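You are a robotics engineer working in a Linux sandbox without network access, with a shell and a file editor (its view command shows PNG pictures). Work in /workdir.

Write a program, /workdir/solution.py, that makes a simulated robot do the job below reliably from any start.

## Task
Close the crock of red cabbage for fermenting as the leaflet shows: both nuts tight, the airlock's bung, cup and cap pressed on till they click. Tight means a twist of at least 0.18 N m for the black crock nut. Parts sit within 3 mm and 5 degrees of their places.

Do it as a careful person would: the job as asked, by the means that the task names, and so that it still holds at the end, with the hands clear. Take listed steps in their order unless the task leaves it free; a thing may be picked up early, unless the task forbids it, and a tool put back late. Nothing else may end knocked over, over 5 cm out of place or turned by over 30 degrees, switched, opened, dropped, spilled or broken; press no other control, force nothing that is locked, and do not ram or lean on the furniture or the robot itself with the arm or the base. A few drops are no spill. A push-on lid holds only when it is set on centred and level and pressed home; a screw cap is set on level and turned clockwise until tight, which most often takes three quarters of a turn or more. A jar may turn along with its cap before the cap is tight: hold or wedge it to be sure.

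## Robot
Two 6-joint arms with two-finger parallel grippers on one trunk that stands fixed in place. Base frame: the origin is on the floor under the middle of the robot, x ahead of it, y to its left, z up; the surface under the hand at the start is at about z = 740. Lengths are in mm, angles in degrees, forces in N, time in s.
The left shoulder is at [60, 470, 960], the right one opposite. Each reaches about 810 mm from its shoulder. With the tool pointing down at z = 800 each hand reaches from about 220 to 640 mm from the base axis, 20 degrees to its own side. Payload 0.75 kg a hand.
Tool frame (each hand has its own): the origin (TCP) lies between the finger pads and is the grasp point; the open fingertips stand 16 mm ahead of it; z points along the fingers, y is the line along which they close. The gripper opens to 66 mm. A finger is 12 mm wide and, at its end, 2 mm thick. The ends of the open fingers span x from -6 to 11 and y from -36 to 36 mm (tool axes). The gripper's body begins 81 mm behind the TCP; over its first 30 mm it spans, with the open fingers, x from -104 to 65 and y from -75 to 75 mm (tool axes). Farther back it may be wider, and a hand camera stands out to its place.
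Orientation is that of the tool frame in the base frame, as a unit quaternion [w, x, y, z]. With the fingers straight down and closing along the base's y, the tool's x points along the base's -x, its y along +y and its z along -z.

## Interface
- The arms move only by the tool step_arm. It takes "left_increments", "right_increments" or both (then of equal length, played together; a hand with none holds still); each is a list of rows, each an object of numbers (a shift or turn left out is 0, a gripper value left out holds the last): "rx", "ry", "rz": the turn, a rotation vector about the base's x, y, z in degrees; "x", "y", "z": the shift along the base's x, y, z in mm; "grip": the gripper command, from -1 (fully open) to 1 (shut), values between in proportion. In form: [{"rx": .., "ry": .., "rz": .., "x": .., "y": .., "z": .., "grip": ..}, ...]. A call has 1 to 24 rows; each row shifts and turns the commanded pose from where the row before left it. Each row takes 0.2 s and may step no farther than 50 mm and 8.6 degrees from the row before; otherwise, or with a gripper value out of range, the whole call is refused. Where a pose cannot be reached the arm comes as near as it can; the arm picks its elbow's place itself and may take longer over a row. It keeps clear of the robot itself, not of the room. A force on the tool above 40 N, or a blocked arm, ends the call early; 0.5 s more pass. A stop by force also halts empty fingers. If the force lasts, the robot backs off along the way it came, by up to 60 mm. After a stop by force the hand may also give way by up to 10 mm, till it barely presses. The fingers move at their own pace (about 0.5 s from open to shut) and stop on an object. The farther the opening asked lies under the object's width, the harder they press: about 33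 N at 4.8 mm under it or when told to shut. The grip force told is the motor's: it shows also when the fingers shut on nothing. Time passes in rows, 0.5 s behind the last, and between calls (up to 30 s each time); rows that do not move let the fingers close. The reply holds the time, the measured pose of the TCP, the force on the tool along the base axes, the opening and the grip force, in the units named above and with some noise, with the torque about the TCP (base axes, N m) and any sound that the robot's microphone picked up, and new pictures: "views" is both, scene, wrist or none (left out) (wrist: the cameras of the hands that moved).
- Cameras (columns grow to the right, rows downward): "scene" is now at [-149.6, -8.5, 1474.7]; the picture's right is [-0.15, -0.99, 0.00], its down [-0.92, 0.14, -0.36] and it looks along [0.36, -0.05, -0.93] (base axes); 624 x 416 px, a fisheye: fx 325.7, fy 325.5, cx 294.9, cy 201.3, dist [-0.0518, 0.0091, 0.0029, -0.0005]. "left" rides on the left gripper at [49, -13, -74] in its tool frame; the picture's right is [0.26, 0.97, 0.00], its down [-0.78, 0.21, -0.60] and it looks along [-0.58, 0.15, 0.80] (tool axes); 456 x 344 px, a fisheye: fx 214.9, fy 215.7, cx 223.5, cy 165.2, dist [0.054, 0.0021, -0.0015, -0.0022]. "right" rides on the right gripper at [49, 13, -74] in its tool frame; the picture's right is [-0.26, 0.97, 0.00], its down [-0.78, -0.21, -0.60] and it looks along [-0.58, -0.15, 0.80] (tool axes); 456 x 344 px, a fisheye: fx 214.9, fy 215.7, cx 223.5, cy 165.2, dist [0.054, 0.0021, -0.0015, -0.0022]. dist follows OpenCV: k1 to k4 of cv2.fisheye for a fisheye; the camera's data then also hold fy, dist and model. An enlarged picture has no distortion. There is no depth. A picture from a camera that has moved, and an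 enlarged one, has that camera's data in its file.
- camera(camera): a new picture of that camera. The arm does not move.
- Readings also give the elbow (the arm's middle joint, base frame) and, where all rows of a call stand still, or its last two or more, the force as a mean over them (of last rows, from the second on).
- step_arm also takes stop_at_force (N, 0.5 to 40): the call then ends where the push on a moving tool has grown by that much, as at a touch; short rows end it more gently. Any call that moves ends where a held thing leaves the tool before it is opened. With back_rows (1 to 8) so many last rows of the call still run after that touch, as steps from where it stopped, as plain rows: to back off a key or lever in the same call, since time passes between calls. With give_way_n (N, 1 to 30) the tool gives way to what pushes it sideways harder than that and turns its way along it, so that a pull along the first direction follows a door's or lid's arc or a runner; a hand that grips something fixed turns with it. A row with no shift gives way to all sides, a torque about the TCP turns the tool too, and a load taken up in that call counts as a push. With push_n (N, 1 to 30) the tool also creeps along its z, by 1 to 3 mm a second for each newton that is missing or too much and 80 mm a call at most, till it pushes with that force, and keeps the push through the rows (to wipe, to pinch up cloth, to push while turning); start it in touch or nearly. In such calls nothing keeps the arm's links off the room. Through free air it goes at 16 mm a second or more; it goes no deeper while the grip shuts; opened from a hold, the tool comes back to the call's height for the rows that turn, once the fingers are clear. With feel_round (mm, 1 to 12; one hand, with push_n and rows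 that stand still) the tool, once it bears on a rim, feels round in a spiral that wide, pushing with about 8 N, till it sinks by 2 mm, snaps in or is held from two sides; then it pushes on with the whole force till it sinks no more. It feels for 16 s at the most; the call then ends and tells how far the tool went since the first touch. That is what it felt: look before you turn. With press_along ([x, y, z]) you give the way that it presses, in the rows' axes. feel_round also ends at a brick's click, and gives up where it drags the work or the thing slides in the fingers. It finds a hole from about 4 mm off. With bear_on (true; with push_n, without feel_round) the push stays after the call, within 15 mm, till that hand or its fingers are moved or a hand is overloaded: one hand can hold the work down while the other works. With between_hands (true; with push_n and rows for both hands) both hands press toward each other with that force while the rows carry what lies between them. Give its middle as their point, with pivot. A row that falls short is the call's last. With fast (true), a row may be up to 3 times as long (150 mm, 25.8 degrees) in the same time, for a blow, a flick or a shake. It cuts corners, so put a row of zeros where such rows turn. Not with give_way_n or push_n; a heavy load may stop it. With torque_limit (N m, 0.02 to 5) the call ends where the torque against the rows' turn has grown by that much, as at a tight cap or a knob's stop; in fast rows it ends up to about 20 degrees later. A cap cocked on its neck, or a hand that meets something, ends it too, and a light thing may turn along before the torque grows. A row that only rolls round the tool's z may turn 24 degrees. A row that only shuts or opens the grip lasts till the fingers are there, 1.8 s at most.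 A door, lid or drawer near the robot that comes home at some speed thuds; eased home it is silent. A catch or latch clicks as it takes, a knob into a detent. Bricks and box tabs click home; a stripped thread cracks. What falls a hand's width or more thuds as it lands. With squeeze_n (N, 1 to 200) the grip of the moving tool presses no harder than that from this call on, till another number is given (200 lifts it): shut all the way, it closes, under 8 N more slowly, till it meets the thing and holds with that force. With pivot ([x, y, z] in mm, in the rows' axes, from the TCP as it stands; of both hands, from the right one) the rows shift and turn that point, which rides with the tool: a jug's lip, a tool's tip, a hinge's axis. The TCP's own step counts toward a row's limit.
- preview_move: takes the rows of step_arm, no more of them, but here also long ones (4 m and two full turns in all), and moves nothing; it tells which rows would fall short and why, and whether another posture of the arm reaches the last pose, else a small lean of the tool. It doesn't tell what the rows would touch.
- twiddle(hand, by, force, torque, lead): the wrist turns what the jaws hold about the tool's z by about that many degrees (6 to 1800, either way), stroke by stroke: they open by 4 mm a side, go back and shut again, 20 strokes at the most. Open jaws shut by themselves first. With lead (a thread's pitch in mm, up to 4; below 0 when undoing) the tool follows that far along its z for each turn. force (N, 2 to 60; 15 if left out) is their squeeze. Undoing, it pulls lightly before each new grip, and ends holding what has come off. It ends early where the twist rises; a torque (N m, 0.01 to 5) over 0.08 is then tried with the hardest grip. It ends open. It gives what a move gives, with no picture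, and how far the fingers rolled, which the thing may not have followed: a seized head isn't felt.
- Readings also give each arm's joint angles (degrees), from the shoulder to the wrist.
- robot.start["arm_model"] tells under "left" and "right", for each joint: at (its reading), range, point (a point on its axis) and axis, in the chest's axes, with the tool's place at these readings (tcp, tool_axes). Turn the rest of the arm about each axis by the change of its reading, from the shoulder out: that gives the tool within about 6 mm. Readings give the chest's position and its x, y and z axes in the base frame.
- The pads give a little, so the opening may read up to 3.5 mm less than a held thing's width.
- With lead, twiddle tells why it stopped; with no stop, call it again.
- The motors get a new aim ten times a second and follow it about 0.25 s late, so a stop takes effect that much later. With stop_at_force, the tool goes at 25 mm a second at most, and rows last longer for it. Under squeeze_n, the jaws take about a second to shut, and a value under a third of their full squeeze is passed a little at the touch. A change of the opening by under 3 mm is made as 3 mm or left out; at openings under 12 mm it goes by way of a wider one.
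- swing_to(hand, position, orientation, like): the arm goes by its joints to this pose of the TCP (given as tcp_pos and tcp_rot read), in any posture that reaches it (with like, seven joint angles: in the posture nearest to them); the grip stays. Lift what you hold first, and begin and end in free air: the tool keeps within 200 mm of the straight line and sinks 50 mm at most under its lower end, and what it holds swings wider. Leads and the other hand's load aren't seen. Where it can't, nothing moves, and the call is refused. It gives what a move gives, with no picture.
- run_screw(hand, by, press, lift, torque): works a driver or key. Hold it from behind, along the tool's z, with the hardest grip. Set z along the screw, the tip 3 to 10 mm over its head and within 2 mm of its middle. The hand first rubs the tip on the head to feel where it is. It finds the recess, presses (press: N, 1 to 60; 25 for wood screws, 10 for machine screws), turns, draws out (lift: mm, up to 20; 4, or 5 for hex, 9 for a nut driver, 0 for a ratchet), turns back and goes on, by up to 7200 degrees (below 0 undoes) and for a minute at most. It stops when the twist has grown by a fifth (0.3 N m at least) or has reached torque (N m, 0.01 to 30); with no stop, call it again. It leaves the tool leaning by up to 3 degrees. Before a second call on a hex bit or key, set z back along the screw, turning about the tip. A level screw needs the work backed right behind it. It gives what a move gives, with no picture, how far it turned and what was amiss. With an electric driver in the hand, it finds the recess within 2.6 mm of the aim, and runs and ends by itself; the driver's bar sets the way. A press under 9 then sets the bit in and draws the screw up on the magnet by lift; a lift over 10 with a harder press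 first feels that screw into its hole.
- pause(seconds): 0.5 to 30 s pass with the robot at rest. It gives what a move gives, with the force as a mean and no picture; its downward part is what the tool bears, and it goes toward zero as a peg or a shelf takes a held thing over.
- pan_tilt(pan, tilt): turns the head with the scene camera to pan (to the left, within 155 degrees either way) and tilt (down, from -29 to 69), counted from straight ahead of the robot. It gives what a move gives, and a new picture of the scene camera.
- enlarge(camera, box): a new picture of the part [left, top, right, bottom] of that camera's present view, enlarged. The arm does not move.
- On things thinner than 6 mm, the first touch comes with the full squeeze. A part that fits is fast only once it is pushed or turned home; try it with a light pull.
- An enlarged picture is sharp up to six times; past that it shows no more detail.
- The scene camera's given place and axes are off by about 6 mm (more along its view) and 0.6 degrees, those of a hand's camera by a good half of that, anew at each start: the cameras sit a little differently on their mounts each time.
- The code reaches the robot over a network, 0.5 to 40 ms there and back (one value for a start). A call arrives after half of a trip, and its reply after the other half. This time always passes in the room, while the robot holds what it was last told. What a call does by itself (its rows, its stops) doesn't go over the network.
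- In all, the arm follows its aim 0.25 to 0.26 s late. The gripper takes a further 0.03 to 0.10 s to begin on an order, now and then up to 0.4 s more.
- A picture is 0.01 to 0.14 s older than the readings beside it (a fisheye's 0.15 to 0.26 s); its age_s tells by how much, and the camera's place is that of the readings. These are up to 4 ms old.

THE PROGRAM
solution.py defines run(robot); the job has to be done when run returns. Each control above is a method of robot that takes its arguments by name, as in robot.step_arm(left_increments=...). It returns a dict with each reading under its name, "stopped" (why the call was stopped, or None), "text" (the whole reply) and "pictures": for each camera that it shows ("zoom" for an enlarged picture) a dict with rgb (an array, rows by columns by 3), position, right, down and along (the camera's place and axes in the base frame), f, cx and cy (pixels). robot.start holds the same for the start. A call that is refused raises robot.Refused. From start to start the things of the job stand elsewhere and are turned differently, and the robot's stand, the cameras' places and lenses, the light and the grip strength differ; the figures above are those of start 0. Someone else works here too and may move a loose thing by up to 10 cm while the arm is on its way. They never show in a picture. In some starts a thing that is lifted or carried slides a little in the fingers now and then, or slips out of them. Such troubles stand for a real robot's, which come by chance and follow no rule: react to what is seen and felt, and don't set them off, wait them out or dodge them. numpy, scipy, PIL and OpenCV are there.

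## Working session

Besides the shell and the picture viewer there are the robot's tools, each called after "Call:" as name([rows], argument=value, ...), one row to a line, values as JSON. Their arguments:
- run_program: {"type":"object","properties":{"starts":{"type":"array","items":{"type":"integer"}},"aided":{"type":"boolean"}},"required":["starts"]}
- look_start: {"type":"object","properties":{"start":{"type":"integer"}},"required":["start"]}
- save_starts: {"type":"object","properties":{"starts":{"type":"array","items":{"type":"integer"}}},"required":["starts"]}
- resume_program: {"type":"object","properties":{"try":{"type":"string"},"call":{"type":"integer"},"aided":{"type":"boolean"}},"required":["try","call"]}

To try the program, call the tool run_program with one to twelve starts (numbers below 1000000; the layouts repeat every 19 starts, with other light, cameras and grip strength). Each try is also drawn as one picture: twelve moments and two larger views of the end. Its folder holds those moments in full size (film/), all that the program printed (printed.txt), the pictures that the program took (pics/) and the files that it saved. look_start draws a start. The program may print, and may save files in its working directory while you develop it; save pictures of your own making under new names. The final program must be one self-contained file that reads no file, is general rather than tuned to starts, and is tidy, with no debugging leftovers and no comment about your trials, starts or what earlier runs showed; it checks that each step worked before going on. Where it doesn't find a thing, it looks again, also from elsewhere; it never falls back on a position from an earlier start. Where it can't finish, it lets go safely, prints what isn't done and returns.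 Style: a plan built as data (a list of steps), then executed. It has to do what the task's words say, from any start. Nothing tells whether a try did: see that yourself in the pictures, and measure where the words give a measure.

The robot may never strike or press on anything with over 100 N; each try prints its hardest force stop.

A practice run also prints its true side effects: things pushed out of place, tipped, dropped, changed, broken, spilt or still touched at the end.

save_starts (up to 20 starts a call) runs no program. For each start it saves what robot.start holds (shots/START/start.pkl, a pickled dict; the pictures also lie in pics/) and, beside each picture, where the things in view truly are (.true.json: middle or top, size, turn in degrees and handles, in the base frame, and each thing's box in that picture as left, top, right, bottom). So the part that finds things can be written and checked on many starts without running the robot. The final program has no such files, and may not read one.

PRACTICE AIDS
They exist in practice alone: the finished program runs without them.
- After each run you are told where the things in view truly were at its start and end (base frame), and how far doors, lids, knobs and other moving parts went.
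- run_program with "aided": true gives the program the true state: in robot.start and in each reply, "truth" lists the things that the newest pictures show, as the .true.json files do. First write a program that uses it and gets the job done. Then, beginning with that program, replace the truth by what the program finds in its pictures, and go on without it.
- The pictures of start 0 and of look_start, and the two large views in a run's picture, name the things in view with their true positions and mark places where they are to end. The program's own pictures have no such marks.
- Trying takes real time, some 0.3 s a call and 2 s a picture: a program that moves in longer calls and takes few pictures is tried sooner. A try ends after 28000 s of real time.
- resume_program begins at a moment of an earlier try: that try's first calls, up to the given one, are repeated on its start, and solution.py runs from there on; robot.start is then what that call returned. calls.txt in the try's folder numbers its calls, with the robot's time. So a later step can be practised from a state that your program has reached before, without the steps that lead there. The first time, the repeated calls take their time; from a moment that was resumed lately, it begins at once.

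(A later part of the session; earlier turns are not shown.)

```bash
cd /workdir && cat parts/a_geom.py parts/b_shapes.py
```

```text
"""Closes the crock of red cabbage as its leaflet shows.

Known shapes are fitted to the edges in the pictures. One Kalman filter holds where the things are and how far
the arms and cameras truly lie from their readings. Lengths are in mm, angles in degrees, forces in N.
"""
import re
from collections import namedtuple
from functools import partial
from itertools import product

import cv2
import numpy as np
from numpy.linalg import inv, norm
from scipy.interpolate import interp1d
from scipy.spatial import ConvexHull, cKDTree
from scipy.spatial.transform import Rotation

TABLE = 740.0
SIDES = {'left': 1, 'right': -1}


class Trouble(Exception):
    """A step went wrong in a way that another try may mend."""


# ---------------------------------------------------------------- Poses (4 x 4 matrices)

def unit(v):
    return v / np.maximum(norm(v, axis=-1, keepdims=True), 1e-12)


def pose(R=np.eye(3), p=(0, 0, 0)):
    T = np.eye(4)
    T[:3, :3], T[:3, 3] = R, p
    return T


def shift(x=0., y=0., z=0.):
    return pose(p=(x, y, z))


def turn(axis, angle):
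    c, s = np.cos(np.radians(angle)), np.sin(np.radians(angle))
    i, j = {'x': (1, 2), 'y': (2, 0), 'z': (0, 1)}[axis]
    T = np.eye(4)
    T[i, i], T[i, j], T[j, i], T[j, j] = c, -s, s, c
    return T


def carry(T, X):
    return np.asarray(X, float) @ T[:3, :3].T + T[:3, 3]


def nudge(d):
    """The motion with shift d[:3] and rotation vector d[3:]."""
    return pose(cv2.Rodrigues(np.radians(d[3:6]))[0], d[:3])


def difference(A, B):
    """Shift and rotation vector from A to B, in the base's axes."""
    return np.r_[B[:3, 3] - A[:3, 3], Rotation.from_matrix(B[:3, :3] @ A[:3, :3].T).as_rotvec(degrees=True)]


def displaced(A, d):
    return pose(nudge(d)[:3, :3] @ A[:3, :3], A[:3, 3] + d[:3])


def between(A, B, share):
    return displaced(A, difference(A, B) * share)


def passed_on(T):
    """Maps a nudge of a frame to the nudge of another frame that rides on it at T."""
    back = T[:3, :3].T
    return np.block([[back, back @ np.radians(np.cross(np.eye(3), T[:3, 3]).T)], [np.zeros((3, 3)), back]])


def angle(a, b):
    return np.degrees(np.arccos(np.clip(unit(np.asarray(a, float)) @ unit(np.asarray(b, float)), -1, 1)))


def heading(v):
    return np.degrees(np.arctan2(v[1], v[0]))


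def pointing(azimuth, lean):
    """The tool pointing down, then leant so that its fingers point toward the azimuth."""
    return turn('z', azimuth) @ turn('y', 180 - lean)


# ---------------------------------------------------------------- The arm's six joints

LINKS = (('z', (0, 0, 0), 0), ('y', (0, 0, 0), 0), ('y', (59.55, 0, 300), -90),
         ('x', (300, 0, 0), 0), ('y', (0, 0, 0), 0), ('x', (0, 0, 0), 0))
FLANGE = shift(x=200) @ turn('y', 90)
MASSES = ((1, 0.79, (42, 0, 210)), (2, 0.32, (105, 0, 0)), (3, 0.41, (-50, 0, 0)), (4, 0.12, (47, 0, 0)),
          (5, 0.68, (108, 0, 22)))


def shoulder(side):
    return np.array([60., 470 * SIDES[side], 960])


def links(side, q):
    frames = [shift(*shoulder(side))]
    for (axis, offset, zero), value in zip(LINKS, q):
        frames.append(frames[-1] @ shift(*offset) @ turn(axis, value + zero))
    return frames[1:]


def forward(side, q):
    return links(side, q)[-1] @ FLANGE


def rates(frames, point):
    """How a point of the hand shifts and turns for a degree of each joint (6 x 6, base axes)."""
    axes = np.array([T[:3, 'xyz'.index(link[0])] for T, link in zip(frames, LINKS)])
    return np.c_[np.radians(np.cross(axes, point - np.array([T[:3, 3] for T in frames]))), axes].T


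def weight_torques(frames, load):
    torques = np.zeros(6)
    for last, mass, centre in MASSES + ((5, load, (205, 0, 0)),):
        torques[:last + 1] -= 0.562 * mass * rates(frames, carry(frames[last], centre))[2, :last + 1]
    return torques


def joints(side, T):
    """The joint angles for one tool pose or many, elbow up; an elbow of 11.2 is stretched out."""
    R, upper, crook = T[..., :3, :3], np.hypot(59.55, 300), np.arctan2(59.55, 300)
    w = T[..., :3, 3] - 200 * R[..., 2] - shoulder(side)
    waist, far = np.arctan2(w[..., 1], w[..., 0]), np.clip(norm(w, axis=-1), 10, upper + 300 - 1e-6)
    rise = np.arcsin(w[..., 2] / norm(w, axis=-1)) + np.arccos((upper ** 2 + far ** 2 - 300 ** 2) / (2 * upper * far))
    lift = np.pi / 2 - crook - rise
    elbow = np.pi + crook - np.arccos((upper ** 2 + 300 ** 2 - far ** 2) / (600 * upper))
    forearm = Rotation.from_euler('ZY', np.stack([waist, lift + elbow - np.pi / 2], -1)).as_matrix()
    M = forearm.swapaxes(-1, -2) @ R @ FLANGE[:3, :3].T
    return np.degrees(np.stack([waist, lift, elbow, np.arctan2(M[..., 1, 0], -M[..., 2, 0]),
                                np.arccos(np.clip(M[..., 0, 0], -1, 1)), np.arctan2(M[..., 0, 1], M[..., 0, 2])], -1))


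LOWEST = np.array([-100, -70, 27, -125, 14, -160])
HIGHEST = np.array([100, 66, 160, 125, 118, 160])
STOPS = np.array([[-170, -100, 5, -170, -100, -170], [170, 67, 174, 170, 122, 170]])
EASY = np.array([20, 15, 25, 50, 20, 50])


def strain(q):
    """0 for an easy posture, growing toward the joints' limits, infinite past them."""
    room = np.minimum(q - LOWEST, HIGHEST - q) / EASY
    return np.where(room.min(-1) < 0, np.inf, (np.maximum(1 - room, 0) ** 2).sum(-1))


# ---------------------------------------------------------------- Shapes

# Materials: their colours and speckle, and how they stand out from the table in their features.
ANY, STEEL, WHITE, BLACK, RED, BLUE, WOOD, BRINE, STONE, CLEAR = range(10)
COLOURS = np.array([[85, 105, 65, 0], [85, 105, 65, 0], [225, 212, 185, 0], [32, 30, 28, 0], [190, 50, 22, 0],
                    [45, 95, 150, 0], [195, 145, 75, 0], [80, 52, 32, 0], [110, 100, 85, 1], [170, 164, 146, 0]])
ON_GREEN = np.array([[0, 0, 0, 0], [0, 0, 0, 0], [1.2, 0, 2, 0], [-1.3, 0, 0, 0], [0, 2.5, 0, 0],
                     [0, -1.8, 2.2, 0], [0.25, 4, -1.5, 0], [0, 4, 0, 0], [0, 3, 3, 0.3], [1.2, 0, 2, 0]])


def circle(count, phase=0.):
    a = np.linspace(0, 2 * np.pi, count, endpoint=False) + phase
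    return np.c_[np.cos(a), np.sin(a), 0 * a]


def along(a, b, step):
    return np.linspace(a, b, int(np.ceil(norm(b - a) / step)) + 1)


class Lathe:
    """A turned body. The profile (r, z) runs outward, up and inward again; creases are corners seen face on."""

    def __init__(self, profile, look=ANY, creases=(), at=(0, 0), solid=True, drawn=True):
        self.v, self.at = np.array(profile, float), np.array([*at, 0.])
        self.look, self.creases, self.solid, self.drawn = look, creases, solid, drawn
        self.d = np.diff(self.v, axis=0)
        self.n = unit(self.d)[:, ::-1] * [1, -1]

    def points(self, step):
        rings = np.concatenate([along(a, b, step)[1:] for a, b in zip(self.v, self.v[1:]) if norm(b - a) > 1.2])
        return np.concatenate([circle(int(6.3 * r / step) + 4, z) * r + [0, 0, z] for r, z in rings]) + self.at

    def edges(self, eye, step):
        """Yields the points, tangents, normals and looks of the edges that face the eye."""
        eye = eye - self.at
        for i in range(1, len(self.v) - 1):
            (r, z), n0, n1 = self.v[i], self.n[i - 1], self.n[i]
            out = circle(int(np.clip(6.3 * r / step, 20, 200)), i)
            X, T = out * r + [0, 0, z], out[:, [1, 0, 2]] * [-1, 1, 0]
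            N0, N1 = out * n0[0] + [0, 0, n0[1]], out * n1[0] + [0, 0, n1[1]]
            seen0, seen1 = (N0 * (eye - X)).sum(1) > 0, (N1 * (eye - X)).sum(1) > 0
            if n0[0] * n1[1] - n0[1] * n1[0] > 0:
                k = seen0 != seen1
                yield X[k] + self.at, T[k], (N0 + N1)[k], self.look
            if i in self.creases:
                k = seen0 & seen1
                yield X[k] + self.at, T[k], (N0 + N1)[k], ANY
        for (r, z), d, n in zip(self.v, self.d, self.n):
            if n[0] < 0.7 or d[1] < 2.5:
                continue
            grazing = (r - n[1] * (eye[2] - z) / n[0]) / max(np.hypot(*eye[:2]), 1e-6)
            if abs(grazing) < 0.98:
                count = max(1, int(d[1] / step))
                t = (np.arange(count)[:, None] + 0.5) / count
                for a in np.arctan2(eye[1], eye[0]) + np.arccos(grazing) * np.array([1, -1]):
                    out = np.array([np.cos(a), np.sin(a), 0])
                    T = out * d[0] + [0, 0, d[1]]
                    yield (out * r + [0, 0, z] + t * T + self.at, unit(T) + 0 * t,
                           out * n[0] + [0, 0, n[1]] + 0 * t, self.look)

    def hides(self, X, eye):
        hit = np.zeros(len(X), bool)
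        if not self.solid:
            return hit
        D, far, X = unit(eye - X), norm(eye - X, axis=1)[:, None], X - self.at
        dd, xd, xx = [(a[:, :2] * b[:, :2]).sum(1)[:, None] for a, b in ((D, D), (X, D), (X, X))]
        rise = np.where(self.d[:, 1] == 0, 1e-4, self.d[:, 1])
        r0, r1 = self.v[:-1, 0] + self.d[:, 0] / rise * (X[:, 2:] - self.v[:-1, 1]), self.d[:, 0] / rise * D[:, 2:]
        a, b, c = dd - r1 * r1 + 1e-12, xd - r0 * r1, xx - r0 * r0
        square = b * b - a * c
        for sign in (1, -1):
            t = (-b + sign * np.sqrt(np.maximum(square, 0))) / a
            share = (X[:, 2:] + t * D[:, 2:] - self.v[:-1, 1]) / rise
            hit |= ((square > 0) & (t > 0.5) & (t < far) & (share > 0) & (share < 1)).any(1)
        return hit


class Block:
    """A convex body, given by its corners. Its edges count only beyond a radius."""
    solid = True

    def __init__(self, corners, look=BLACK, beyond=np.inf):
        self.v, self.look, self.beyond, self.drawn = np.array(corners, float), look, beyond, beyond < np.inf
        hull = ConvexHull(self.v)
        self.planes = np.unique(hull.equations.round(6), axis=0)
        self.faces, self.sides = hull.simplices, []
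        for f, near in enumerate(hull.neighbors):
            for g in near[near > f]:
                n0, n1 = hull.equations[f, :3], hull.equations[g, :3]
                if n0 @ n1 < 0.99999:
                    i, j = set(hull.simplices[f]) & set(hull.simplices[g])
                    self.sides.append((self.v[i], self.v[j], n0, n1))

    def points(self, step):
        X = np.concatenate([along(p, q, step / 2) for a, b, c in self.v[self.faces]
                            for p, q in np.linspace([a, a], [b, c], int(2 * np.ptp(self.v, axis=0).max() / step) + 2)])
        return np.r_[self.v, X[np.unique((X / step).round(), axis=0, return_index=True)[1]]]

    def distance(self, X):
        return (X @ self.planes[:, :3].T + self.planes[:, 3]).max(-1)

    def edges(self, eye, step):
        for a, b, n0, n1 in self.sides:
            count = int(norm(b - a) / step)
            if count and (n0 @ (eye - a) > 0) != (n1 @ (eye - a) > 0):
                X = a + (np.arange(count)[:, None] + 0.5) / count * (b - a)
                X = X[norm(X[:, :2], axis=1) >= self.beyond]
                yield X, unit(b - a) + 0 * X, n0 + n1 + 0 * X, self.look

    def hides(self, X, eye):
        gap, rate = X @ self.planes[:, :3].T + self.planes[:, 3], unit(eye - X) @ self.planes[:, :3].T
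        t = -gap / np.where(np.abs(rate) < 1e-9, 1e-9, rate)
        enter, leave = np.where(rate < 0, t, 0).max(1), np.where(rate >= 0, t, 1e9).min(1)
        return (leave > enter + 0.05) & (leave > 0.5) & (enter < norm(eye - X, axis=1))


class Placed:
    """A body at the pose T."""

    def __init__(self, body, T, drawn):
        self.body, self.T, self.back, self.look, self.drawn = body, T, inv(T), body.look, body.drawn and drawn

    def edges(self, eye, step):
        for X, tangents, normals, look in self.body.edges(carry(self.back, eye), step):
            yield carry(self.T, X), tangents @ self.back[:3, :3], normals @ self.back[:3, :3], look

    def hides(self, X, eye):
        return self.body.hides(carry(self.back, X), carry(self.back, eye))


def box(x, y, z, look=BLACK, beyond=np.inf):
    return Block(list(product(x, y, z)), look, beyond)


def ring(inner, outer, height, chamfer):
    return [(inner, 0), (outer - chamfer, 0), (outer, chamfer), (outer, height - chamfer),
            (outer - chamfer, height), (inner, height), (inner, 0), (inner + 0.1, 0)]


def fingers(width):
    """Both fingers at this opening, in the tool's frame: tip, shank and foot of each."""
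    def section(z, sign):
        t = (16 - z) / 61
        return list(product((-1.85 - 21.8 * t, 8.1 + 11.9 * t),
                            sign * (width / 2 + np.array([6 * t, 1.7 + 27.3 * t])), [z]))
    return [body for sign in (1, -1) for body in (
        Block(section(16, sign) + section(-16, sign), beyond=0), Block(section(-15, sign) + section(-47, sign)),
        box((-24, 30), sign * (width / 2 + np.array([5, 30])), (-84, -46)))]


HAND_BODY = [box((-26, 32), (-76, 76), (-114, -81)), box((-105, -55), (-23, 23), (-140, -90)),
             box((-60, 25), (-25, 25), (-145, -110)), box((30, 63), (-25, 25), (-92, -62)),
             box((-24, 24), (-30, 30), (-230, -140))]
FOREARM = box((0, 300), (-32, 32), (-28, 28))
ROBOT_DECK = box((-300, 180), (-640, 640), (TABLE, 836))

# mark: a telling patch: its colour against the table's, its inner and outer radius, and its height.
# period: the turn that changes nothing (0: any). rests, props: its tilts when lying free, and when held up by something.
# A grip has a width, a depth between the fingertips, heights to choose from, and a distance from the axis. The jaws
# may shut by `give` more than the width. Heights past the second are good only for a move on the table.
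Grip = namedtuple('Grip', 'width depth heights offset give soft', defaults=(0, 6, False))
Kind = namedtuple('Kind', 'shape mark grip mass period rests props', defaults=(None, 0.01, 0, (0,), ()))
STUD = 95.2
KINDS = {
    'leaflet': Kind(
        [Block([(x, y + t, z) for x, (y, z), t in product((-210, 210), ((-97, 76), (51, 333.5)), (0, 1))], WHITE, 0)],
        ((0.63, 0.09, 0.26), 0, 250, 255), period=360),
    'stand': Kind([box((-186, 186), (-106, 60), (0, 68), WOOD)], None),
    'crock': Kind(
        [Lathe([(0, 0), (70, 0), (73, 3), (73, 92.5)], BRINE, drawn=False),
         Lathe([(61.05, 90), (61.05, 50), (0, 50)], BRINE, drawn=False),
         Lathe([(72, 92.5), (77.9, 92.5), (78.1, 92.8), (78.1, 100.5), (77.9, 100.7), (64.7, 100.7), (64.7, 106.2),
                (64.2, 106.7), (61.1, 106.7), (61.05, 106.6), (61.05, 90), (61.05, 89)], WHITE, (10,)),
         *[box((s * 68, s * 106), (-8.5, 8.5), (76.8, 87.5), STEEL, 79) for s in (1, -1)],
         *[Lathe([(3, 87.5), (3, 131.2), (1.8, 132.7), (0, 132.7)], STEEL, at=(s * STUD, 0)) for s in (1, -1)]],
        ((0.49, 0.16, 0.08), 61, 78, 102), period=180),
    'lid': Kind(
        [Lathe([(12.2, 0), (76.55, 0), (78, 1.45), (78, 9.55), (76.55, 11), (22.9, 11)], WOOD),
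         Lathe([(22.9, 11), (22.9, 27.25), (22.15, 28), (12.2, 28), (12.2, 0)], WOOD, (3,)),
         *[box((s * 70, s * 110), (-13.9, 13.9), (0, 10), WOOD, 79) for s in (1, -1)],
         *[Lathe([(6, 10.05), (3.9, 10.05), (3.9, 0)], ANY, (1,), (s * STUD, 0), False) for s in (1, -1)]],
        ((0.21, 0.34, -0.18), 0, 78, 10), Grip(46, 7, (21,)), 0.15, 180),
    'press': Kind(
        [Lathe(ring(0, 58, 5.07, 0.5)[:6], WHITE), Lathe([(8.9, 5.07), (8.9, 40), (6.9, 42), (0, 42)], WHITE)],
        ((0.51, 0.14, 0.18), 0, 58, 5), Grip(18, 8, (28, 34)), 0.06),
    'gasket': Kind([Lathe(ring(67, 76.9, 8.6, 0.5), RED)], ((-0.3, 0.82, -0.48), 66, 78, 6), Grip(10, 3, (7,), 72), 0.04),
    'weight': Kind([Lathe(ring(10.7, 27, 24, 1.8)[:7], STONE)], ((0.08, 0.18, 0.17), 0, 30, 16), Grip(54, 8, (14,)), 0.12,
                   rests=(0, 90)),
    'cap': Kind([Lathe([(0, 0), (23, 0), (23, 19), (21, 21), (0, 21)], RED)], ((-0.43, 1.47, 0), 0, 25, 14),
                Grip(46, 7, (13,)), rests=(0, 90)),
    'bung': Kind(
        [Lathe([(5.3, 0), (10.05, 0), (10.4, 0.35), (10.4, 13.1), (16.6, 13.1), (17, 13.5), (17, 23.6), (16.6, 24),
                (5.3, 24), (5.3, 0)], BLUE, (8,))],
        ((-0.15, -0.4, 0.62), 0, 18, 18), Grip(34, 4, (21.5,), give=12, soft=True), rests=(0, 64, 180)),
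    'nut': Kind(
        [Lathe([(3.4, 0), (7.8, 0), (7.8, 5.9), (13.7, 5.9), (14.7, 6.9), (14.7, 17), (13.7, 18), (3.4, 18),
                (3.4, 0)], BLACK, (7,))],
        ((-0.8, 0.21, 0.19), 0, 16, 13), Grip(29.5, 6, (12, 13, 8)), rests=(0, 90, 180)),
    'float': Kind([Lathe([(0, 0), (11, 0), (11, 35.5), (8.5, 38), (0, 38)], WHITE, (3,))], ((0.55, 0.13, 0.19), 0, 15, 20),
                  Grip(22, 4, (34,)), rests=(0, 90)),
    'cup': Kind(
        [Lathe([(0, 0), (3.4, 0), (4.9, 1.3), (4.9, 16), (19, 16), (19, 49), (22, 49), (22, 52), (19, 52), (19, 59.1),
                (18.2, 60), (16.8, 60), (16.8, 20), (0, 20)], CLEAR), Lathe([(5, 20), (5, 62), (0, 62)], CLEAR, drawn=False)],
        ((0.5, 0.11, 0.2), 0, 25, 28), Grip(41, 7, (38, 28, 51), give=9), rests=(85, 180), props=(0, 98)),
    'holder': Kind([box((-24, 24), (-24, 24), (0, 21), WOOD, 0),
                    Lathe([(8, 21.05), (5.8, 21.05), (5.8, 5)], ANY, (1,), solid=False)],
                   ((0.2, 0.37, -0.2), 0, 28, 14), period=90),
}
```

```bash
cd /workdir && cat parts/f_arm.py parts/g_choose.py
```

```text
# ---------------------------------------------------------------- Keeping clear

class Hand:
    """The hand's bulk at an opening, with what it holds. All but the fingertips keep a wider berth."""

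    def __init__(self, width, held=None):
        self.blocks = fingers(width) + HAND_BODY
        berth = [0, 2, 6] * 2 + [8] * len(HAND_BODY)
        if held is not None:
            low, high = held.cloud.min(0), held.cloud.max(0)
            self.blocks.append(Block(carry(held.local, list(product(*zip(low, high))))))
            berth.append(0)
        self.planes = np.concatenate([block.planes - [0, 0, 0, gap] for block, gap in zip(self.blocks, berth)])
        self.firsts = np.cumsum([0] + [len(block.planes) for block in self.blocks[:-1]])
        self.corners = np.concatenate([block.v for block in self.blocks])
        self.berth = np.repeat(berth, 8)

    def room(self, T, cloud):
        """The least gap to the table, the robot's deck and the points of the cloud."""
        corners = carry(T, self.corners)
        gap = (np.minimum(corners[:, 2] - TABLE, ROBOT_DECK.distance(corners) - 6) - self.berth).min()
        X = carry(inv(T), cloud[((cloud > corners.min(0) - 40) & (cloud < corners.max(0) + 40)).all(1)])
        if len(X):
            gap = min(gap, np.maximum.reduceat(self.planes[:, :3] @ X.T + self.planes[:, 3:], self.firsts).min())
        return gap


def cloud_of(things):
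    return np.concatenate([carry(thing.T, thing.cloud) for thing in things] + [np.zeros((0, 3))])


# ---------------------------------------------------------------- Moving an arm

class Arm:
    """Moves one hand to true poses. The aim (the command, as joint angles) allows for droop and friction."""
    FRICTION = np.array([0.12, 1.05, 0.3, 0.12, 0.12, 0.12])
    SCATTER = np.array([0.04, 0.3, 0.5, 0.15, 0.3, 0.15])
    SOFTNESS = np.array([0.45, 0.34, 0.16, 1.6, 0.9, 4])
    REACH = 585

    def __init__(self, sight, side):
        self.sight, self.side, self.frame, self.reply = sight, side, sight.hands[side], sight.robot.start
        self.robot = sight.robot #DEV
        self.aim, self.droop, self.held = self.q, np.array([0, 0.5, 0.2, 0, 0, 0]), None
        self.home = shift(270, 490 * SIDES[side], 1070) @ pointing(0, 10)

    @property
    def q(self):
        return joints(self.side, self.frame.read)

    @property
    def T(self):
        return self.frame.T

    @property
    def foot(self):
        return (self.held or self).T

    @property
    def width(self):
        return self.sight.widths[self.side]

    def joints_for(self, T):
        return np.clip(joints(self.side, self.frame.reading_for(T)), *STOPS)

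    @property
    def parked(self):
        return norm(difference(self.T, self.home)[:3]) < 40

    @property
    def push(self):
        return self.reply[self.side + '_force'][2]

    def send(self, rows, **options):
        for first in range(0, len(rows), 24):
            self.reply = self.sight.ask('step_arm', **{self.side + '_increments': rows[first:first + 24]}, **options)
            if self.reply['stopped'] or 'out of reach' in self.reply['text']:
                self.aim = self.q
                raise Trouble('the %s arm was stopped: %s' % (self.side, self.reply['stopped'] or 'out of reach'))

    def aim_at(self, aims, rest=1):
        """Leads the command through these joint angles."""
        poses, rows = [forward(self.side, aim) for aim in [self.aim, *aims]], []
        for A, B in zip(poses, poses[1:]):
            d = difference(A, B)
            count = int(max(norm(d[:3]) / 40, norm(d[3:]) / 8)) + 1
            rows += [dict(zip(('x', 'y', 'z', 'rx', 'ry', 'rz'), map(float, d / count)))] * count
        self.send(rows + [{'x': 0}] * rest)
        self.aim = aims[-1]

    def follow(self, path, rest=1):
        """Runs through these joint angles in free air."""
        aims, last = [], self.q
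        lead = np.clip(self.aim + self.droop - last, -self.FRICTION, self.FRICTION)
        for q in path:
            moves = np.abs(q - last) > self.SCATTER
            lead = np.where(moves, self.FRICTION * np.sign(q - last), lead)
            aims += [q + lead] if aims else [last + lead, q + lead]
            last = np.where(moves, q, last)
        self.aim_at(list(aims - self.droop), rest=rest)
        lead = self.aim + self.droop - self.q
        self.droop = np.clip(self.droop - lead + np.clip(lead, -self.FRICTION, self.FRICTION), -2.5, 2.5)

    def swing(self, aim):
        T, mirror = forward(self.side, aim), -SIDES[self.side]
        like = np.insert(aim * [mirror, 1, 1, mirror, 1, mirror], 2, 0)
        self.sight.ask('swing_to', hand=self.side, position=T[:3, 3].tolist(), like=like.tolist(),
                       orientation=np.roll(Rotation.from_matrix(T[:3, :3]).as_quat(), 1).tolist())
        self.aim = aim

    def anchor(self):
        """Makes sure that the robot's command is the aim: an error in it would swing round with every roll."""
        try:
            self.swing(np.clip(self.aim, *STOPS))
        except Trouble:
            self.swing(joints(self.side, self.home))

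    def miss(self, T):
        """The shift and turn from the hand's pose to T, at the foot of what it holds."""
        foot = np.eye(4) if self.held is None else self.held.local
        return difference(self.T @ foot, T @ foot)

    def aside(self, T):
        return norm(self.miss(T)[[0, 1, 5]])

    def askew(self, T):
        return norm(self.miss(T)[3:5])

    def mend(self, T, height=False):
        """Joint steps that bring the hand over T, or to its height too. The shoulder rests, as it would stick."""
        J = rates(self.frame.chain(self.frame.read)[0], self.foot[:3, 3])
        weighed = J.T * [1, 1, 0.5 * height, 0.5, 0.5, 2]
        sloth = np.diag([0.1, 1e4, 0.1 if height else 1e4, 0.1, 0.1, 0.1])
        return np.linalg.solve(weighed @ J + sloth, weighed @ self.miss(T))

    def steer(self, T, down=0., gain=0.6, rest=0):
        """Leads the command so far down, and by a share of what the hand lies aside of T."""
        self.aim_at([self.aim + gain * self.mend(T) + self.joints_for(shift(z=-down) @ self.T) - self.q], rest=rest)
        if VERBOSE > 1: print('  steer', self.robot.n, -self.miss(T), self.q[1:3], self.reply[self.side + '_force']) #DEV

    def line_up(self, T, tolerance):
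        for _ in range(7):
            if self.aside(T) < tolerance:
                break
            self.steer(T)

    def lower(self, T, pace=3., force=7.):
        """Goes straight down to T; tells whether it bears on something before."""
        heights, pushes = [-self.miss(T)[2]], []
        for _ in range(int(max(heights[0], 0) / pace) + 12):
            if heights[-1] < 1:
                break
            self.steer(T, np.clip(0.7 * heights[-1], 1, pace))
            heights.append(-self.miss(T)[2])
            pushes.append(self.push)
            if len(pushes) > 2 and np.mean(pushes[-2:]) > force and heights[-3] - heights[-1] < 0.6 * pace:
                return True
        return False

    def relax(self):
        self.aim_at([self.q - self.droop])

    def press(self, T, done):
        """Pushes straight down ever harder, keeping over T, until a little after it is done or the push is firm."""
        pushes, more = [0, 0], 3
        while more and len(pushes) < 36 and np.mean(pushes[-2:]) < 32:
            if done() and norm(self.reply[self.side + '_force']) > 27:
                break
            more -= done()
            J = rates(self.frame.chain(self.frame.read)[0], self.foot[:3, 3])
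            try:
                self.aim_at([self.aim - 2 * self.SOFTNESS * np.degrees(J[2]) / 1000 + 0.7 * self.mend(T)], rest=0)
            except Trouble:
                break
            pushes.append(self.push)
            print('  press', self.robot.n, -self.miss(T), self.reply[self.side + '_force'], self.width) #DEV
        self.relax()

    def line(self, A, B, pace):
        d = difference(A, B)
        count = int(max(norm(d[:3]) / pace, norm(d[3:]) / 5)) + 1
        return [self.joints_for(between(A, B, (k + 1) / count)) for k in range(count)]

    def move(self, T, tolerance=3, pace=12):
        """Goes straight to T, and corrects until it is there."""
        for _ in range(6):
            self.follow(self.line(self.T, T, pace))
            miss = difference(self.T, T)
            if norm(miss[:3] * [1, 1, 0.6]) < tolerance and norm(miss[3:]) < tolerance:
                break
        return miss

    def sink(self, T):
        """Comes down to T in one go, which leaves the joints' slack taken up for going on down."""
        self.follow(self.line(self.T, T, 6))

    def rise(self, height, tolerance=8):
        self.move(self.within_reach(shift(z=height) @ self.T), tolerance, 8)

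    def within_reach(self, T):
        wrist = T[:3, 3] - 200 * T[:3, 2] - shoulder(self.side)
        excess = max(0, norm(wrist[:2]) - np.sqrt(max(self.REACH ** 2 - wrist[2] ** 2, 0)))
        return shift(*-excess * unit(wrist[:2])) @ T

    def ascent(self, T, height, room):
        """The corners of a way up from T to the height. It first steps out from under what would be in the way."""
        def corners(aside):
            out = self.within_reach(shift(*aside) @ T)
            return [T, out, self.within_reach(shift(z=max(0, height - T[2, 3])) @ out)]

        def least_room(way):
            return min(room(between(A, B, share)) for A, B in zip(way, way[1:])
                       for share in np.linspace(1, 0, int(norm(difference(A, B)[:3]) / 15) + 1, endpoint=False))
        need, best = min(12, room(T)) - 2, None
        for aside in [(0, 0)] + [far * way[:2] for far in (25, 50, 90) for way in np.roll(circle(8), 4, 0)]:
            gap = least_room(corners(aside))
            best = max(best or (gap, 0, 0), (gap, *aside))
            if gap > need:
                break
        return corners(best[1:])

    def travel(self, T, tolerance=6):
        """Goes up, across and down to T, as low as is clear of all things."""
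        self.anchor()
        room = partial(Hand(self.width, self.held).room, cloud=cloud_of(self.sight.known(self.held)))
        need = np.clip(min(room(self.T), room(T)) + 4, 12, 25)
        for height in range(760, 1200, 30):
            up, down = self.ascent(self.T, height, room), self.ascent(T, height, room)[::-1]
            qa, qb = self.joints_for(up[-1]), self.joints_for(down[0])
            count = int(max(np.abs(qb - qa).max() / 4, norm(difference(up[-1], down[0])[:3]) / 22)) + 1
            across = qa + (qb - qa) * (0.5 - 0.5 * np.cos(np.linspace(0, np.pi, count + 1)[1:, None]))
            if all(room(self.frame.true(forward(self.side, q))) > need for q in across):
                break
        rising, falling = [[q for A, B in zip(way, way[1:]) for q in self.line(A, B, 15)] for way in (up, down)]
        self.follow(rising + list(across) + falling, rest=2)
        miss = difference(self.T, T)
        if norm(miss[:3]) > tolerance:
            miss = self.move(T, tolerance)
        if norm(miss[:3]) > 20:
            raise Trouble('the %s hand falls short by %.0f mm' % (self.side, norm(miss[:3])))

    def grips(self, thing):
        return -4 < thing.kind.grip.width - self.width < thing.kind.grip.give

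    @property
    def squashes(self):
        """Whether the held thing is pressed out of the shape by which it is known."""
        return self.held.kind.grip.soft and self.width < self.held.kind.grip.width - 3.5

    def hold(self, thing):
        self.held, self.frame.load = thing, thing.kind.mass if thing else 0
        self.frame.absorb(0)
        if thing:
            thing.attach(self.frame)

    def open(self, width):
        """Out of a hold it opens by steps, as a quick opening would kick the thing."""
        steps = np.arange(self.width - 3, min(width, max(self.width, self.held.kind.grip.width if self.held else 0) + 6), 4)
        widths = [*steps, width] if self.reply[self.side + '_grip_force'] > 2 else [width]
        self.send([row for width in widths for row in ({'grip': float(np.clip(1 - width / 33, -1, 1))}, {'x': 0})])

    def release(self):
        """Opens as wide as there is room for; on the wall of a ring, only a little."""
        cloud, widths = cloud_of(self.sight.known(self.held)), np.minimum(self.width + np.array([30, 22, 16, 12]), OPEN)
        if self.held and self.held.kind.grip.offset:
            self.open(self.held.kind.grip.width + 5.5)
        else:
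            self.open(next((width for width in widths if Hand(width).room(self.T, cloud) > 2), self.width + 9))
        self.hold(None)

    def shut(self, squeeze=200):
        self.send([{'grip': 1}] + [{'x': 0}] * 3, squeeze_n=squeeze)

    def park(self):
        if not self.parked:
            self.travel(self.home, 20)


# ---------------------------------------------------------------- Choosing arm and grasp

LEANS = np.arange(-180, 180, 7.5)
YAWS = np.arange(0, 360, 15)
OPEN = 66
Way = namedtuple('Way', 'cost side thing grasp goal')
Stop = namedtuple('Stop', 'T cost blockers')


def grasps(grip):
    """The hand's poses on a thing, by hold, lean and yaw."""
    pad = shift(-2.8, 0, grip.depth - 16)
    holds = [[shift(0, side * grip.offset, height) @ pointing(0, lean) @ pad for lean in LEANS]
             for height in grip.heights for side in ((1, -1) if grip.offset else (0,))]
    return np.array([turn('z', yaw) for yaw in YAWS]) @ np.array(holds)[:, :, None]


def posture_costs(side, poses, lift):
    """How awkward it is to come down on each of these poses from `lift` above. A stretched arm is unsteady."""
    flat = poses.reshape(-1, 4, 4)
    low, high = joints(side, flat), joints(side, shift(z=lift) @ flat)
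    costs = strain(low) + 0.5 * strain(high) + (low[:, 3] / 120) ** 2 + (low[:, 5] / 200) ** 2
    costs += (np.maximum(70 - low[:, 2], 0) / 17) ** 2
    return costs.reshape(poses.shape[:-2])


def room_costs(poses, costs, hand, cloud):
    """Adds how tight it is for the hand at each pose. As a last resort it may use up a little of its berth."""
    costs = np.where((poses[..., 2, :3] @ hand.corners.T + poses[..., 2, 3:]).min(-1) > TABLE + 0.5, costs, np.inf)
    for k in map(tuple, np.argwhere(np.isfinite(costs))):
        gap = hand.room(poses[k], cloud)
        if gap > -2:
            gap = min(gap, hand.room(shift(z=35) @ poses[k], cloud))
        costs[k] += 4 / (gap + 0.5) if gap > 0.3 else 6.5 - 5 * gap if gap > -2 else np.inf
    return costs


def opening(grip):
    return min(OPEN, grip.width + 14)


class Chooser:
    """Finds the hand and grasp that take a thing to its goal, if need be by way of a stop on the table."""

    def __init__(self, sight, thing, goal, lift):
        self.sight, self.thing, self.goal, self.grip = sight, thing, goal, thing.kind.grip
        self.grasps, self.tilt = grasps(self.grip), thing.lying if thing.tilt > 45 else 0
        self.level = np.eye(4) if thing.kind.period else turn('z', heading(thing.T[2, :2]))
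        self.picks = self.costs(thing.T @ self.level, 50, opening(self.grip))
        self.puts = self.costs(goal, lift, self.grip.width + 7, np.where(abs(LEANS) < 70, (LEANS / 40) ** 2, np.inf)[:, None])
        for costs in self.puts.values():
            costs[2:] = np.inf

    def costs(self, T, lift, width=None, extra=0, gone=()):
        """For each hand, what each grasp costs on the thing at T. Without a width, room is not minded."""
        poses, found = T @ self.grasps, {}
        for side in SIDES:
            costs = posture_costs(side, poses, lift) + 6 * poses[..., 2, 1] ** 2 + extra
            if width:
                cloud = np.r_[cloud_of(self.sight.known(self.thing, *gone)), carry(T, self.thing.cloud)]
                costs = room_costs(poses, costs, Hand(width), cloud)
            found[side] = costs
        return found

    def hop(self, picks, puts, goal):
        """The best way from a pick to a put with one hold."""
        ways = []
        for side in SIDES:
            put = puts[side]
            if self.thing.kind.period:
                total = picks[side] + np.minimum(put, np.roll(put, len(YAWS) // 2, -1))
            else:
                total = picks[side] + put.min(-1, keepdims=True)
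            best = np.unravel_index(total.argmin(), total.shape)
            ways.append(Way(total[best], side, self.thing, self.level @ self.grasps[best], goal))
        return min(ways, key=lambda way: way.cost)

    def stops(self, reserved):
        """Places on the table that a hand fit to pick and one fit to put both reach. Much smaller things may make way."""
        thing, found = self.thing, []
        places = np.array([xy for xy in product(range(260, 720, 12), range(-400, 400, 12))
                           if self.sight.inside_table(xy) > thing.radius / 2 + 25])
        for costs in (self.picks, self.puts):
            places = places[np.any([(norm(places - shoulder(side)[:2], axis=1) < 745) & np.isfinite(costs[side].min())
                                    for side in SIDES], 0)]
        small = [other for other in self.sight.known() if other.kind.grip and other.parent is None
                 and other.radius < 0.5 * thing.radius and not other.tilt > 45]
        clouds = [np.r_[cloud_of(self.sight.known(thing, *small)), reserved]] + [cloud_of([other]) for other in small]
        trees = [cKDTree(cloud[:, :2]) for cloud in clouds]
        for yaw in range(0, 360 if self.tilt else thing.kind.period or 1, 30) if len(places) else ():
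            T = thing.resting((0, 0), self.tilt, yaw)
            plan = carry(T, thing.cloud)[:, :2]
            plan = plan[np.unique((plan / 10).round(), axis=0, return_index=True)[1]]
            gaps = np.array([tree.query(places[:, None] + plan, distance_upper_bound=60)[0].min(1) for tree in trees])
            for xy, gap in zip(places, gaps.T):
                blockers = [other for other, near in zip(small, gap[1:] <= 11) if near]
                if gap[0] > 11:
                    found.append(Stop(shift(*xy) @ T, 1.5 + 8 / (gap[gap > 11].min() - 8) + 2.5 * len(blockers), blockers))
        return [found[k] for k in np.random.default_rng(0).permutation(len(found))[:700]]

    def by_stop(self, stop, width=None, extra=0):
        there = self.costs(stop.T, 50, width, extra, stop.blockers)
        first = self.hop(self.picks, there, stop.T)
        return first._replace(cost=first.cost + stop.cost + self.hop(there, self.puts, self.goal).cost)

    def detour(self, reserved=np.zeros((0, 3))):
        """The first move of the best way by a stop: that of the thing itself, or of another that has to make way."""
        alone, width = self.thing.resting((600, 0), self.tilt), opening(self.grip)
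        bare = room_costs(alone @ self.grasps, np.zeros(self.grasps.shape[:3]), Hand(width), carry(alone, self.thing.cloud))
        likely = sorted(self.stops(reserved), key=lambda stop: self.by_stop(stop, extra=bare).cost)[:36:3]
        way, stop = min([(self.by_stop(stop, width), stop) for stop in likely], key=lambda pair: pair[0].cost,
                        default=(Way(np.inf, *[None] * 4), None))
        if np.isfinite(way.cost) and stop.blockers:
            taken = carry(stop.T @ np.diag([1.2, 1.2, 1, 1]), self.thing.cloud)
            first = Chooser(self.sight, stop.blockers[0], shift(*self.goal[:2, 3], TABLE + 170), 20).detour(taken)
            return first._replace(cost=way.cost if np.isfinite(first.cost) else np.inf)
        return way

    def best(self):
        way = self.hop(self.picks, self.puts, self.goal)
        if way.cost > 6.5:
            way = min(way, self.detour(), key=lambda way: way.cost)
        if not np.isfinite(way.cost):
            raise Trouble('no grasp reaches the ' + self.thing.name)
        return way
```

```bash
cd /workdir && ls runs/050_start1034 | grep "v03[89]\|v04[01]\|p03[89]\|p04[01]" ; sed -n 385,420p runs/050_start1034/calls.txt | cut -c1-250; cat sec.sh
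```

```text
p0380.jpg
p0384.jpg
p0385.jpg
p0390.jpg
p0393.jpg
p0409.jpg
v0380_left.jpg
v0384_scene.jpg
v0385_scene.jpg
v0390_right.jpg
v0393_right.jpg
v0409_right.jpg
385 441.9 s enlarge
386 451.2 s step_arm
387 451.9 s swing_to
388 457.4 s step_arm
389 460.3 s step_arm
390 460.3 s enlarge
391 461.5 s step_arm
392 463.4 s step_arm
393 463.4 s enlarge
394 464.2 s step_arm
395 464.9 s step_arm
396 465.7 s step_arm
397 466.4 s step_arm
398 467.1 s step_arm
399 467.8 s step_arm
400 468.5 s step_arm
401 469.2 s step_arm
402 470.0 s step_arm
403 470.7 s step_arm
404 471.4 s step_arm
405 472.1 s step_arm
406 472.8 s step_arm
407 473.5 s step_arm
408 474.3 s step_arm
409 474.3 s enlarge
410 475.2 s step_arm
411 475.9 s step_arm
412 476.6 s step_arm
413 477.3 s step_arm
414 478.2 s step_arm
415 479.0 s step_arm
416 479.7 s step_arm
417 481.2 s step_arm
418 482.4 s step_arm
419 484.8 s step_arm
420 487.1 s step_arm
#!/bin/bash
# sec.sh RUN START from to
awk "/carry_out $4/&&f{exit} /carry_out $3/{f=1} f" runs/$1_start$2/dev.txt | sed 's/np.float64//g; s/\([0-9]\.[0-9][0-9]\)[0-9]*/\1/g' | cut -c1-${W:-200}
```

```bash
cd /workdir && cat parts/e_sight.py
```

```text
# ---------------------------------------------------------------- Looking

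GOOD_FIT, SURE_FIT = 0.42, 0.5
ON_TABLE = (4, 4, 0.2, 0.1, 0.1, 3)
PROPPED = (3, 3, 2, 3, 3, 3)
IN_HAND = (1.5, 1.5, 1.5, 3, 3, 3)
Find = namedtuple('Find', 'merit T sigma H S fit')
COLOUR_SPREAD = np.array([0.35, 0.12, 0.11])


class Sight:
    """Keeps the belief up to date from the three cameras."""

    def __init__(self, robot):
        self.robot, self.belief, self.lenses = robot, Belief(), robot.start['pictures']
        self.hands, self.cameras, self.mounts, self.widths = {}, {}, {}, {}
        for side in SIDES:
            self.hands[side] = hand = HandFrame(self.belief, side, tool_pose(robot.start, side))
            self.mounts[side] = inv(hand.read) @ camera_pose(self.lenses[side])
            self.cameras[side] = Frame(self.belief, self.mounts[side], (2.5, 2.5, 4.5, 0.3, 0.3, 0.3), hand)
            self.widths[side] = robot.start[side + '_gripper_width']
        self.cameras['scene'] = Frame(self.belief, camera_pose(self.lenses['scene']), (4, 4, 8, 0.5, 0.5, 0.5))
        self.things = {name: Thing(self.belief, name, kind) for label, kind in KINDS.items()
                       for name in (('left nut', 'right nut') if label == 'nut' else (label,))}
        self.table, self.sounds, self.enough = None, [], GOOD_FIT

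    def ask(self, control, **arguments):
        """Calls the robot, and takes in the sounds and readings of its reply."""
        try:
            reply = getattr(self.robot, control)(**arguments)
        except self.robot.Refused as refusal:
            raise Trouble('%s is refused: %s' % (control, refusal))
        self.sounds += re.findall('[a-z]+', str(reply.get('heard', '')))
        for side, hand in self.hands.items():
            if side + '_tcp_pos' in reply:
                hand.take_reading(tool_pose(reply, side))
                self.widths[side] = reply[side + '_gripper_width']
        return reply

    def known(self, *but):
        return [thing for thing in self.things.values() if thing.known and thing not in but]

    def picture(self, camera, X, margin=6):
        """An enlarged picture round the points X, or None if they are out of view."""
        lens, X = self.lenses[camera], carry(inv(self.cameras[camera].T), X)
        size = np.array(np.shape(lens['rgb'])[1::-1])
        X = X[X[:, 2] > 0.5 * norm(X, axis=1)]
        if not len(X):
            return None
        uv = fisheye_pixel(lens, X)
        half = np.maximum(np.ptp(uv, axis=0) / 2 + margin, max(size[0] / 11, 42 * lens['f'] / norm(X.mean(0))))
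        middle = (uv.min(0) + uv.max(0)) / 2
        low, high = np.maximum(middle - half, 0), np.minimum(middle + half, size)
        if (high - low).min() < 30:
            return None
        pic = Picture(self.ask('enlarge', camera=camera, box=[int(v) for v in (*low, *high)])['pictures']['zoom'], camera)
        if camera in SIDES:
            self.hands[camera].take_reading(pic.T @ inv(self.mounts[camera]))
        return pic

    def in_the_way(self, camera, thing, company):
        """The shapes, with their poses in the camera, that lie before or behind the thing, farthest first."""
        back = inv(self.cameras[camera].T)
        bodies = [(other.kind.shape, back @ other.T, other.middle, other.radius)
                  for other in self.known(thing, *company)]
        for side, hand in self.hands.items():
            bodies.append((fingers(self.widths[side] - 0.5), back @ hand.T, (0, 0, -35), 90))
            if side != camera:
                bodies.append((HAND_BODY, back @ hand.T, (0, 0, -130), 130))
                bodies.append(([FOREARM], back @ hand.chain(hand.read)[0][2], (150, 0, 0), 160))
        at = carry(back, thing.centre)
        reach = max(norm(other.centre - thing.centre) + other.radius for other in [thing, *company]) + 15

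        def width(X, radius):
            return np.degrees(np.arcsin(radius / norm(X))) if norm(X) > radius else 180
        bodies.sort(key=lambda body: -norm(carry(body[1], body[2])))
        return [(shape, where) for shape, where, middle, radius in bodies for X in [carry(where, middle)]
                if angle(X, at) < width(X, radius) + width(at, reach)]

    def sighting(self, camera, thing):
        """The thing's pose in the camera, its Jacobian, and its covariance with what any one picture gets wrong."""
        where, H = thing.seen_from(self.cameras[camera])
        eye, size = inv(where)[:3, 3], thing.radius
        blur = np.diag([0.1 ** 2 + (norm(eye) / 3000) ** 2] * 3 + [0.1 ** 2 + (8 / size) ** 2] * 3)
        blur[:3, :3] += np.outer(eye, eye) * (0.002 + 0.1 / size) ** 2
        return where, H, H @ self.belief.P @ H.T + blur

    def observe(self, pic, camera, thing, doubt=None, company=()):
        """Fits the thing, as one with its company, in the picture, and believes a good fit. Gives its quality.

        The thing may have moved by `doubt` or by three times that, but only a clearly better fit proves it.
        """
        if pic is None:
            return 0.
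        where, H, S = self.sighting(camera, thing)
        if any(other.root is not thing.root for other in company):
            S += np.eye(6)
        shape, others = thing.shape(company), self.in_the_way(camera, thing, company)
        fit, moved = fit_shape(pic, shape, where, S, others), np.zeros(6)
        for times, needless in ((1, 0.8), (3, 0.55)):
            if doubt and fit.outline and fit.quality < needless:
                wider = fit_shape(pic, shape, where, S + times ** 2 * thing.doubt(doubt), others)
                if (wider.quality > max(1.2 * fit.quality + 0.04, SURE_FIT)
                        and wider.support > 1.15 * fit.support + thing.radius / 4):
                    fit, moved = wider, np.multiply(doubt, times)
        self.last_fit, self.last_S = fit, S #DEV
        if fit.quality > GOOD_FIT:
            thing.loosen(moved)
            self.belief.correct(H, S + thing.doubt(moved), fit.nudge, fit.info)
        return fit.quality

    def look(self, camera, thing, doubt=None, company=()):
        """Takes a picture of the thing and observes it there."""
        return self.observe(self.picture(camera, carry(thing.T, thing.cloud[::5])), camera, thing, doubt, company)

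    def insist(self, thing, quality):
        if quality < self.enough:
            raise Trouble('the %s is not where it was' % thing.name)

    def expect(self, camera, thing):
        """Sees the loose thing where it is believed to lie, or else forgets where and how it lay."""
        quality = self.look(camera, thing, PROPPED if thing.kind.props else ON_TABLE)
        if quality < self.enough:
            thing.known = False
            thing.missed.append(thing.centre)
        self.insist(thing, quality)

    def see_table(self, side):
        """Learns how a hand lies from all things in its view: first from all as one, which no stray edge can fake."""
        things = sorted(self.known(self.things['leaflet'], self.things['stand']), key=lambda thing: -thing.radius)
        pic = self.picture(side, cloud_of(things), 25)
        if self.observe(pic, side, things[0], None, things) < GOOD_FIT:
            return False
        for thing in things:
            self.observe(pic, side, thing)
        return True

    def see_fingers(self, side):
        """Learns from the fingertips how the hand's camera sits on its mount."""
        camera, width = self.cameras[side], self.widths[side]
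        tips = carry(self.hands[side].T, list(product((-12, 18), (-width / 2 - 14, width / 2 + 14), (-8, 16))))
        pic, where = self.picture(side, tips), inv(camera.local)
        H = np.zeros((6, len(self.belief.P)))
        H[:, camera.index] = -passed_on(where)
        S = H @ self.belief.P @ H.T + np.diag([0.15] * 6) ** 2
        fit = fit_shape(pic, fingers(width), where, S)
        if fit.quality > GOOD_FIT:
            self.belief.correct(H, S, fit.nudge, fit.info)
        return fit.quality > GOOD_FIT

    def overview(self, camera='scene'):
        """A picture of all that the arms reach, and its colours against the table's. The first also finds the table."""
        pic = self.picture(camera, list(product(np.linspace(230, 800, 9), np.linspace(-560, 560, 15), (TABLE,))))
        log = np.log(cv2.GaussianBlur(pic.rgb, (0, 0), 1) + 12)
        greenness = cv2.morphologyEx(log @ np.float32([-1.5, 2.1, -0.6]), cv2.MORPH_OPEN, np.ones((5, 5)))
        green = np.uint8(greenness > np.percentile(greenness, 97) - 0.09)
        _, labels, stats, _ = cv2.connectedComponentsWithStats(cv2.dilate(green, np.ones((25, 25))))
        top = (labels == 1 + stats[1:, cv2.CC_STAT_AREA].argmax()) & (green > 0)
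        if self.table is None:
            corners = self.on_plane(pic, cv2.convexHull(np.argwhere(top)[:, ::-1].astype(np.int32))[:, 0], TABLE)
            self.table = cv2.boxPoints(cv2.minAreaRect(corners[:, :2].astype(np.float32)))
        log -= np.median(log[top], 0)
        return pic, np.stack([log.mean(-1), log[..., 0] - log[..., 1], log[..., 2] - log[..., 1]], -1)

    def on_plane(self, pic, uv, z):
        T = self.cameras[pic.camera].T
        rays = np.c_[(uv - pic.c) / pic.f, np.ones(len(uv))] @ T[:3, :3].T
        return T[:3, 3] + rays * (z - T[2, 3]) / rays[:, 2:]

    def inside_table(self, xy):
        """How far a point lies inside the table's edge."""
        return cv2.pointPolygonTest(self.table, (float(xy[0]), float(xy[1])), True)

    def spots(self, pic, colours, thing):
        """The likeliest places where the overview shows a patch of the thing's colour and size."""
        colour, inner, outer, height = thing.mark
        cell = max(2.5, outer / 16)
        grid = np.stack(np.meshgrid(np.arange(150, 900 + 2 * outer, cell), np.arange(-750, 750, cell), [TABLE + height]), -1)[:, :, 0]
        spread = np.maximum(COLOUR_SPREAD, 0.2 * np.abs(colour))
        alike = np.exp(-0.5 * (((colours - colour) / spread) ** 2).sum(-1)).astype(np.float32)
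        camera = self.cameras[pic.camera].T
        uv = pic.pixel(carry(inv(camera), grid))
        plan = sample(alike, uv) * pic.shows(uv)
        half = int((1.6 * outer + 4) / cell)
        r = np.hypot(*np.mgrid[-half:half + 1, -half:half + 1]) * cell
        patch = (r >= inner) & (r <= outer)
        round_it = ((r > 1.2 * outer + 2) & (r < 1.6 * outer + 4)) | (r < inner - 18)
        score = cv2.filter2D(plan, -1, patch / patch.sum() - 0.8 * round_it / round_it.sum())
        peaks = (score == cv2.dilate(score, np.ones((half, half)))) & (score > 0.1)
        twins = [other for other in self.known(*thing.stack) if other.name in ('leaflet', 'stand')
                 or norm((np.array(other.kind.mark[0]) - colour) / COLOUR_SPREAD) < 2]
        found = []
        for value, X in sorted(zip(score[peaks], grid[peaks]), key=lambda peak: -peak[0]):
            behind = self.on_plane(pic, pic.pixel(carry(inv(camera), [X])), TABLE + max(1, height - 40))
            taken = any(body.hides(carry(inv(other.T), behind), carry(inv(other.T), camera[:3, 3]))[0]
                        for other in twins for body in other.kind.shape if body.look != BRINE)
            if self.inside_table(X) > -thing.overhang - 13 and not taken and all(norm(other.centre - X) > 16 for other in twins):
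                found.append((value, X))
        return found[:8]

    def finds_at(self, camera, thing, X, bonus):
        """Yields the good fits of the thing about X, in every way that it may lie. Where it was missed, they count less."""
        kind, zoom = thing.kind, self.picture(camera, np.r_[circle(8), [[0, 0, 0.7], [0, 0, -0.7]]] * (thing.radius + 12) + X)
        for tilt in kind.rests + kind.props if zoom else ():
            lying, propped = 0 < tilt < 180, tilt in kind.props
            for yaw in range(0, 360 if lying else kind.period or 1, 30 if kind.period != 360 else 90):
                T = shift(z=3 * propped) @ thing.resting(X, tilt, yaw)
                sigma = np.r_[[4 + thing.radius / 10] * 2, [2.5 if propped else 0.2] * 3, 14 if lying or kind.period else 0.1]
                thing.put(T, sigma)
                where, H, S = self.sighting(camera, thing)
                fit = fit_shape(zoom, thing.shape(thing.stack), where, S, self.in_the_way(camera, thing, thing.stack))
                centre = carry(T @ nudge(fit.nudge), thing.middle)
                glimpsed = camera in SIDES and fit.support < 22
                if fit.quality > GOOD_FIT and self.inside_table(centre) > -thing.overhang and not glimpsed:
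                    misses = sum(norm(centre - place) < 15 for place in thing.missed)
                    yield Find(fit.quality + bonus - tilt / 2500 - 0.03 * lying * propped - 0.2 * misses, T, sigma, H, S, fit)

    def find(self, thing, pic, colours):
        """Looks for the thing all over the table. Weak spots are tried only where the strong ones give nothing sure."""
        spots, finds = self.spots(pic, colours, thing), []
        if thing.name == 'holder' and self.things['cup'].known:
            spots.insert(0, (0.1, np.r_[self.things['cup'].centre[:2], TABLE + 14]))
        for rank, (value, X) in enumerate(spots):
            if (rank < 3 and value > 0.55 * spots[0][0]) or not any(find.merit > 0.7 for find in finds):
                new = list(self.finds_at(pic.camera, thing, X, 0.3 * value)) #DEV
                if new: b = max(new, key=lambda f: f.merit); print('   spot %s %s #%d %.2f merit %.2f q %.2f sup %.0f' % (pic.camera, thing.name, rank, value, b.merit, b.fit.quality, b.fit.support), carry(b.T @ nudge(b.fit.nudge), thing.middle).round(0), round(angle(b.T[:3, 2], (0, 0, 1)))) #DEV
                finds += new; continue #DEV
                finds += self.finds_at(pic.camera, thing, X, 0.3 * value)
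        thing.known = bool(finds)
        if finds:
            best = max(finds, key=lambda find: find.merit)
            thing.put(best.T, best.sigma)
            self.belief.correct(best.H, best.S, best.fit.nudge, best.fit.info)
        return thing.known

    def find_turn(self, pic, thing):
        """Tries the stack in every turn about its axis: lugs are small, and a wrong turn fits nearly as well."""
        where, _, S = self.sighting('scene', thing)
        S += thing.doubt((1, 1, 0, 0, 0, 5))
        shape, others = thing.shape(thing.stack), self.in_the_way('scene', thing, thing.stack)
        fits = {yaw: fit_shape(pic, shape, where @ turn('z', yaw), S, others) for yaw in range(-90, 90, 15)}
        yaw = max(fits, key=lambda yaw: fits[yaw].quality + 0.03 * (yaw == 0))
        if fits[yaw].quality > GOOD_FIT and abs(yaw + fits[yaw].nudge[5]) > 4:
            print('  TURNED', yaw + fits[yaw].nudge[5], np.array([fit.quality for fit in fits.values()])) #DEV
            thing.spin(yaw + fits[yaw].nudge[5])
            thing.loosen((1, 1, 0, 0, 0, 3))

    def inspect(self, root):
        """Looks closely at a stack from the head, at the whole and at each thing. Gives each thing's quality."""
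        pic = self.picture('scene', cloud_of(root.stack), 12)
        if pic and self.things['lid'].parent is not root:
            self.find_turn(pic, root)
        self.observe(pic, 'scene', root, ON_TABLE, root.stack)
        return {thing: self.observe(pic, 'scene', thing) for thing in root.stack}


def tool_pose(reply, side):
    return pose(Rotation.from_quat(np.roll(reply[side + '_tcp_rot'], -1)).as_matrix(), reply[side + '_tcp_pos'])
```

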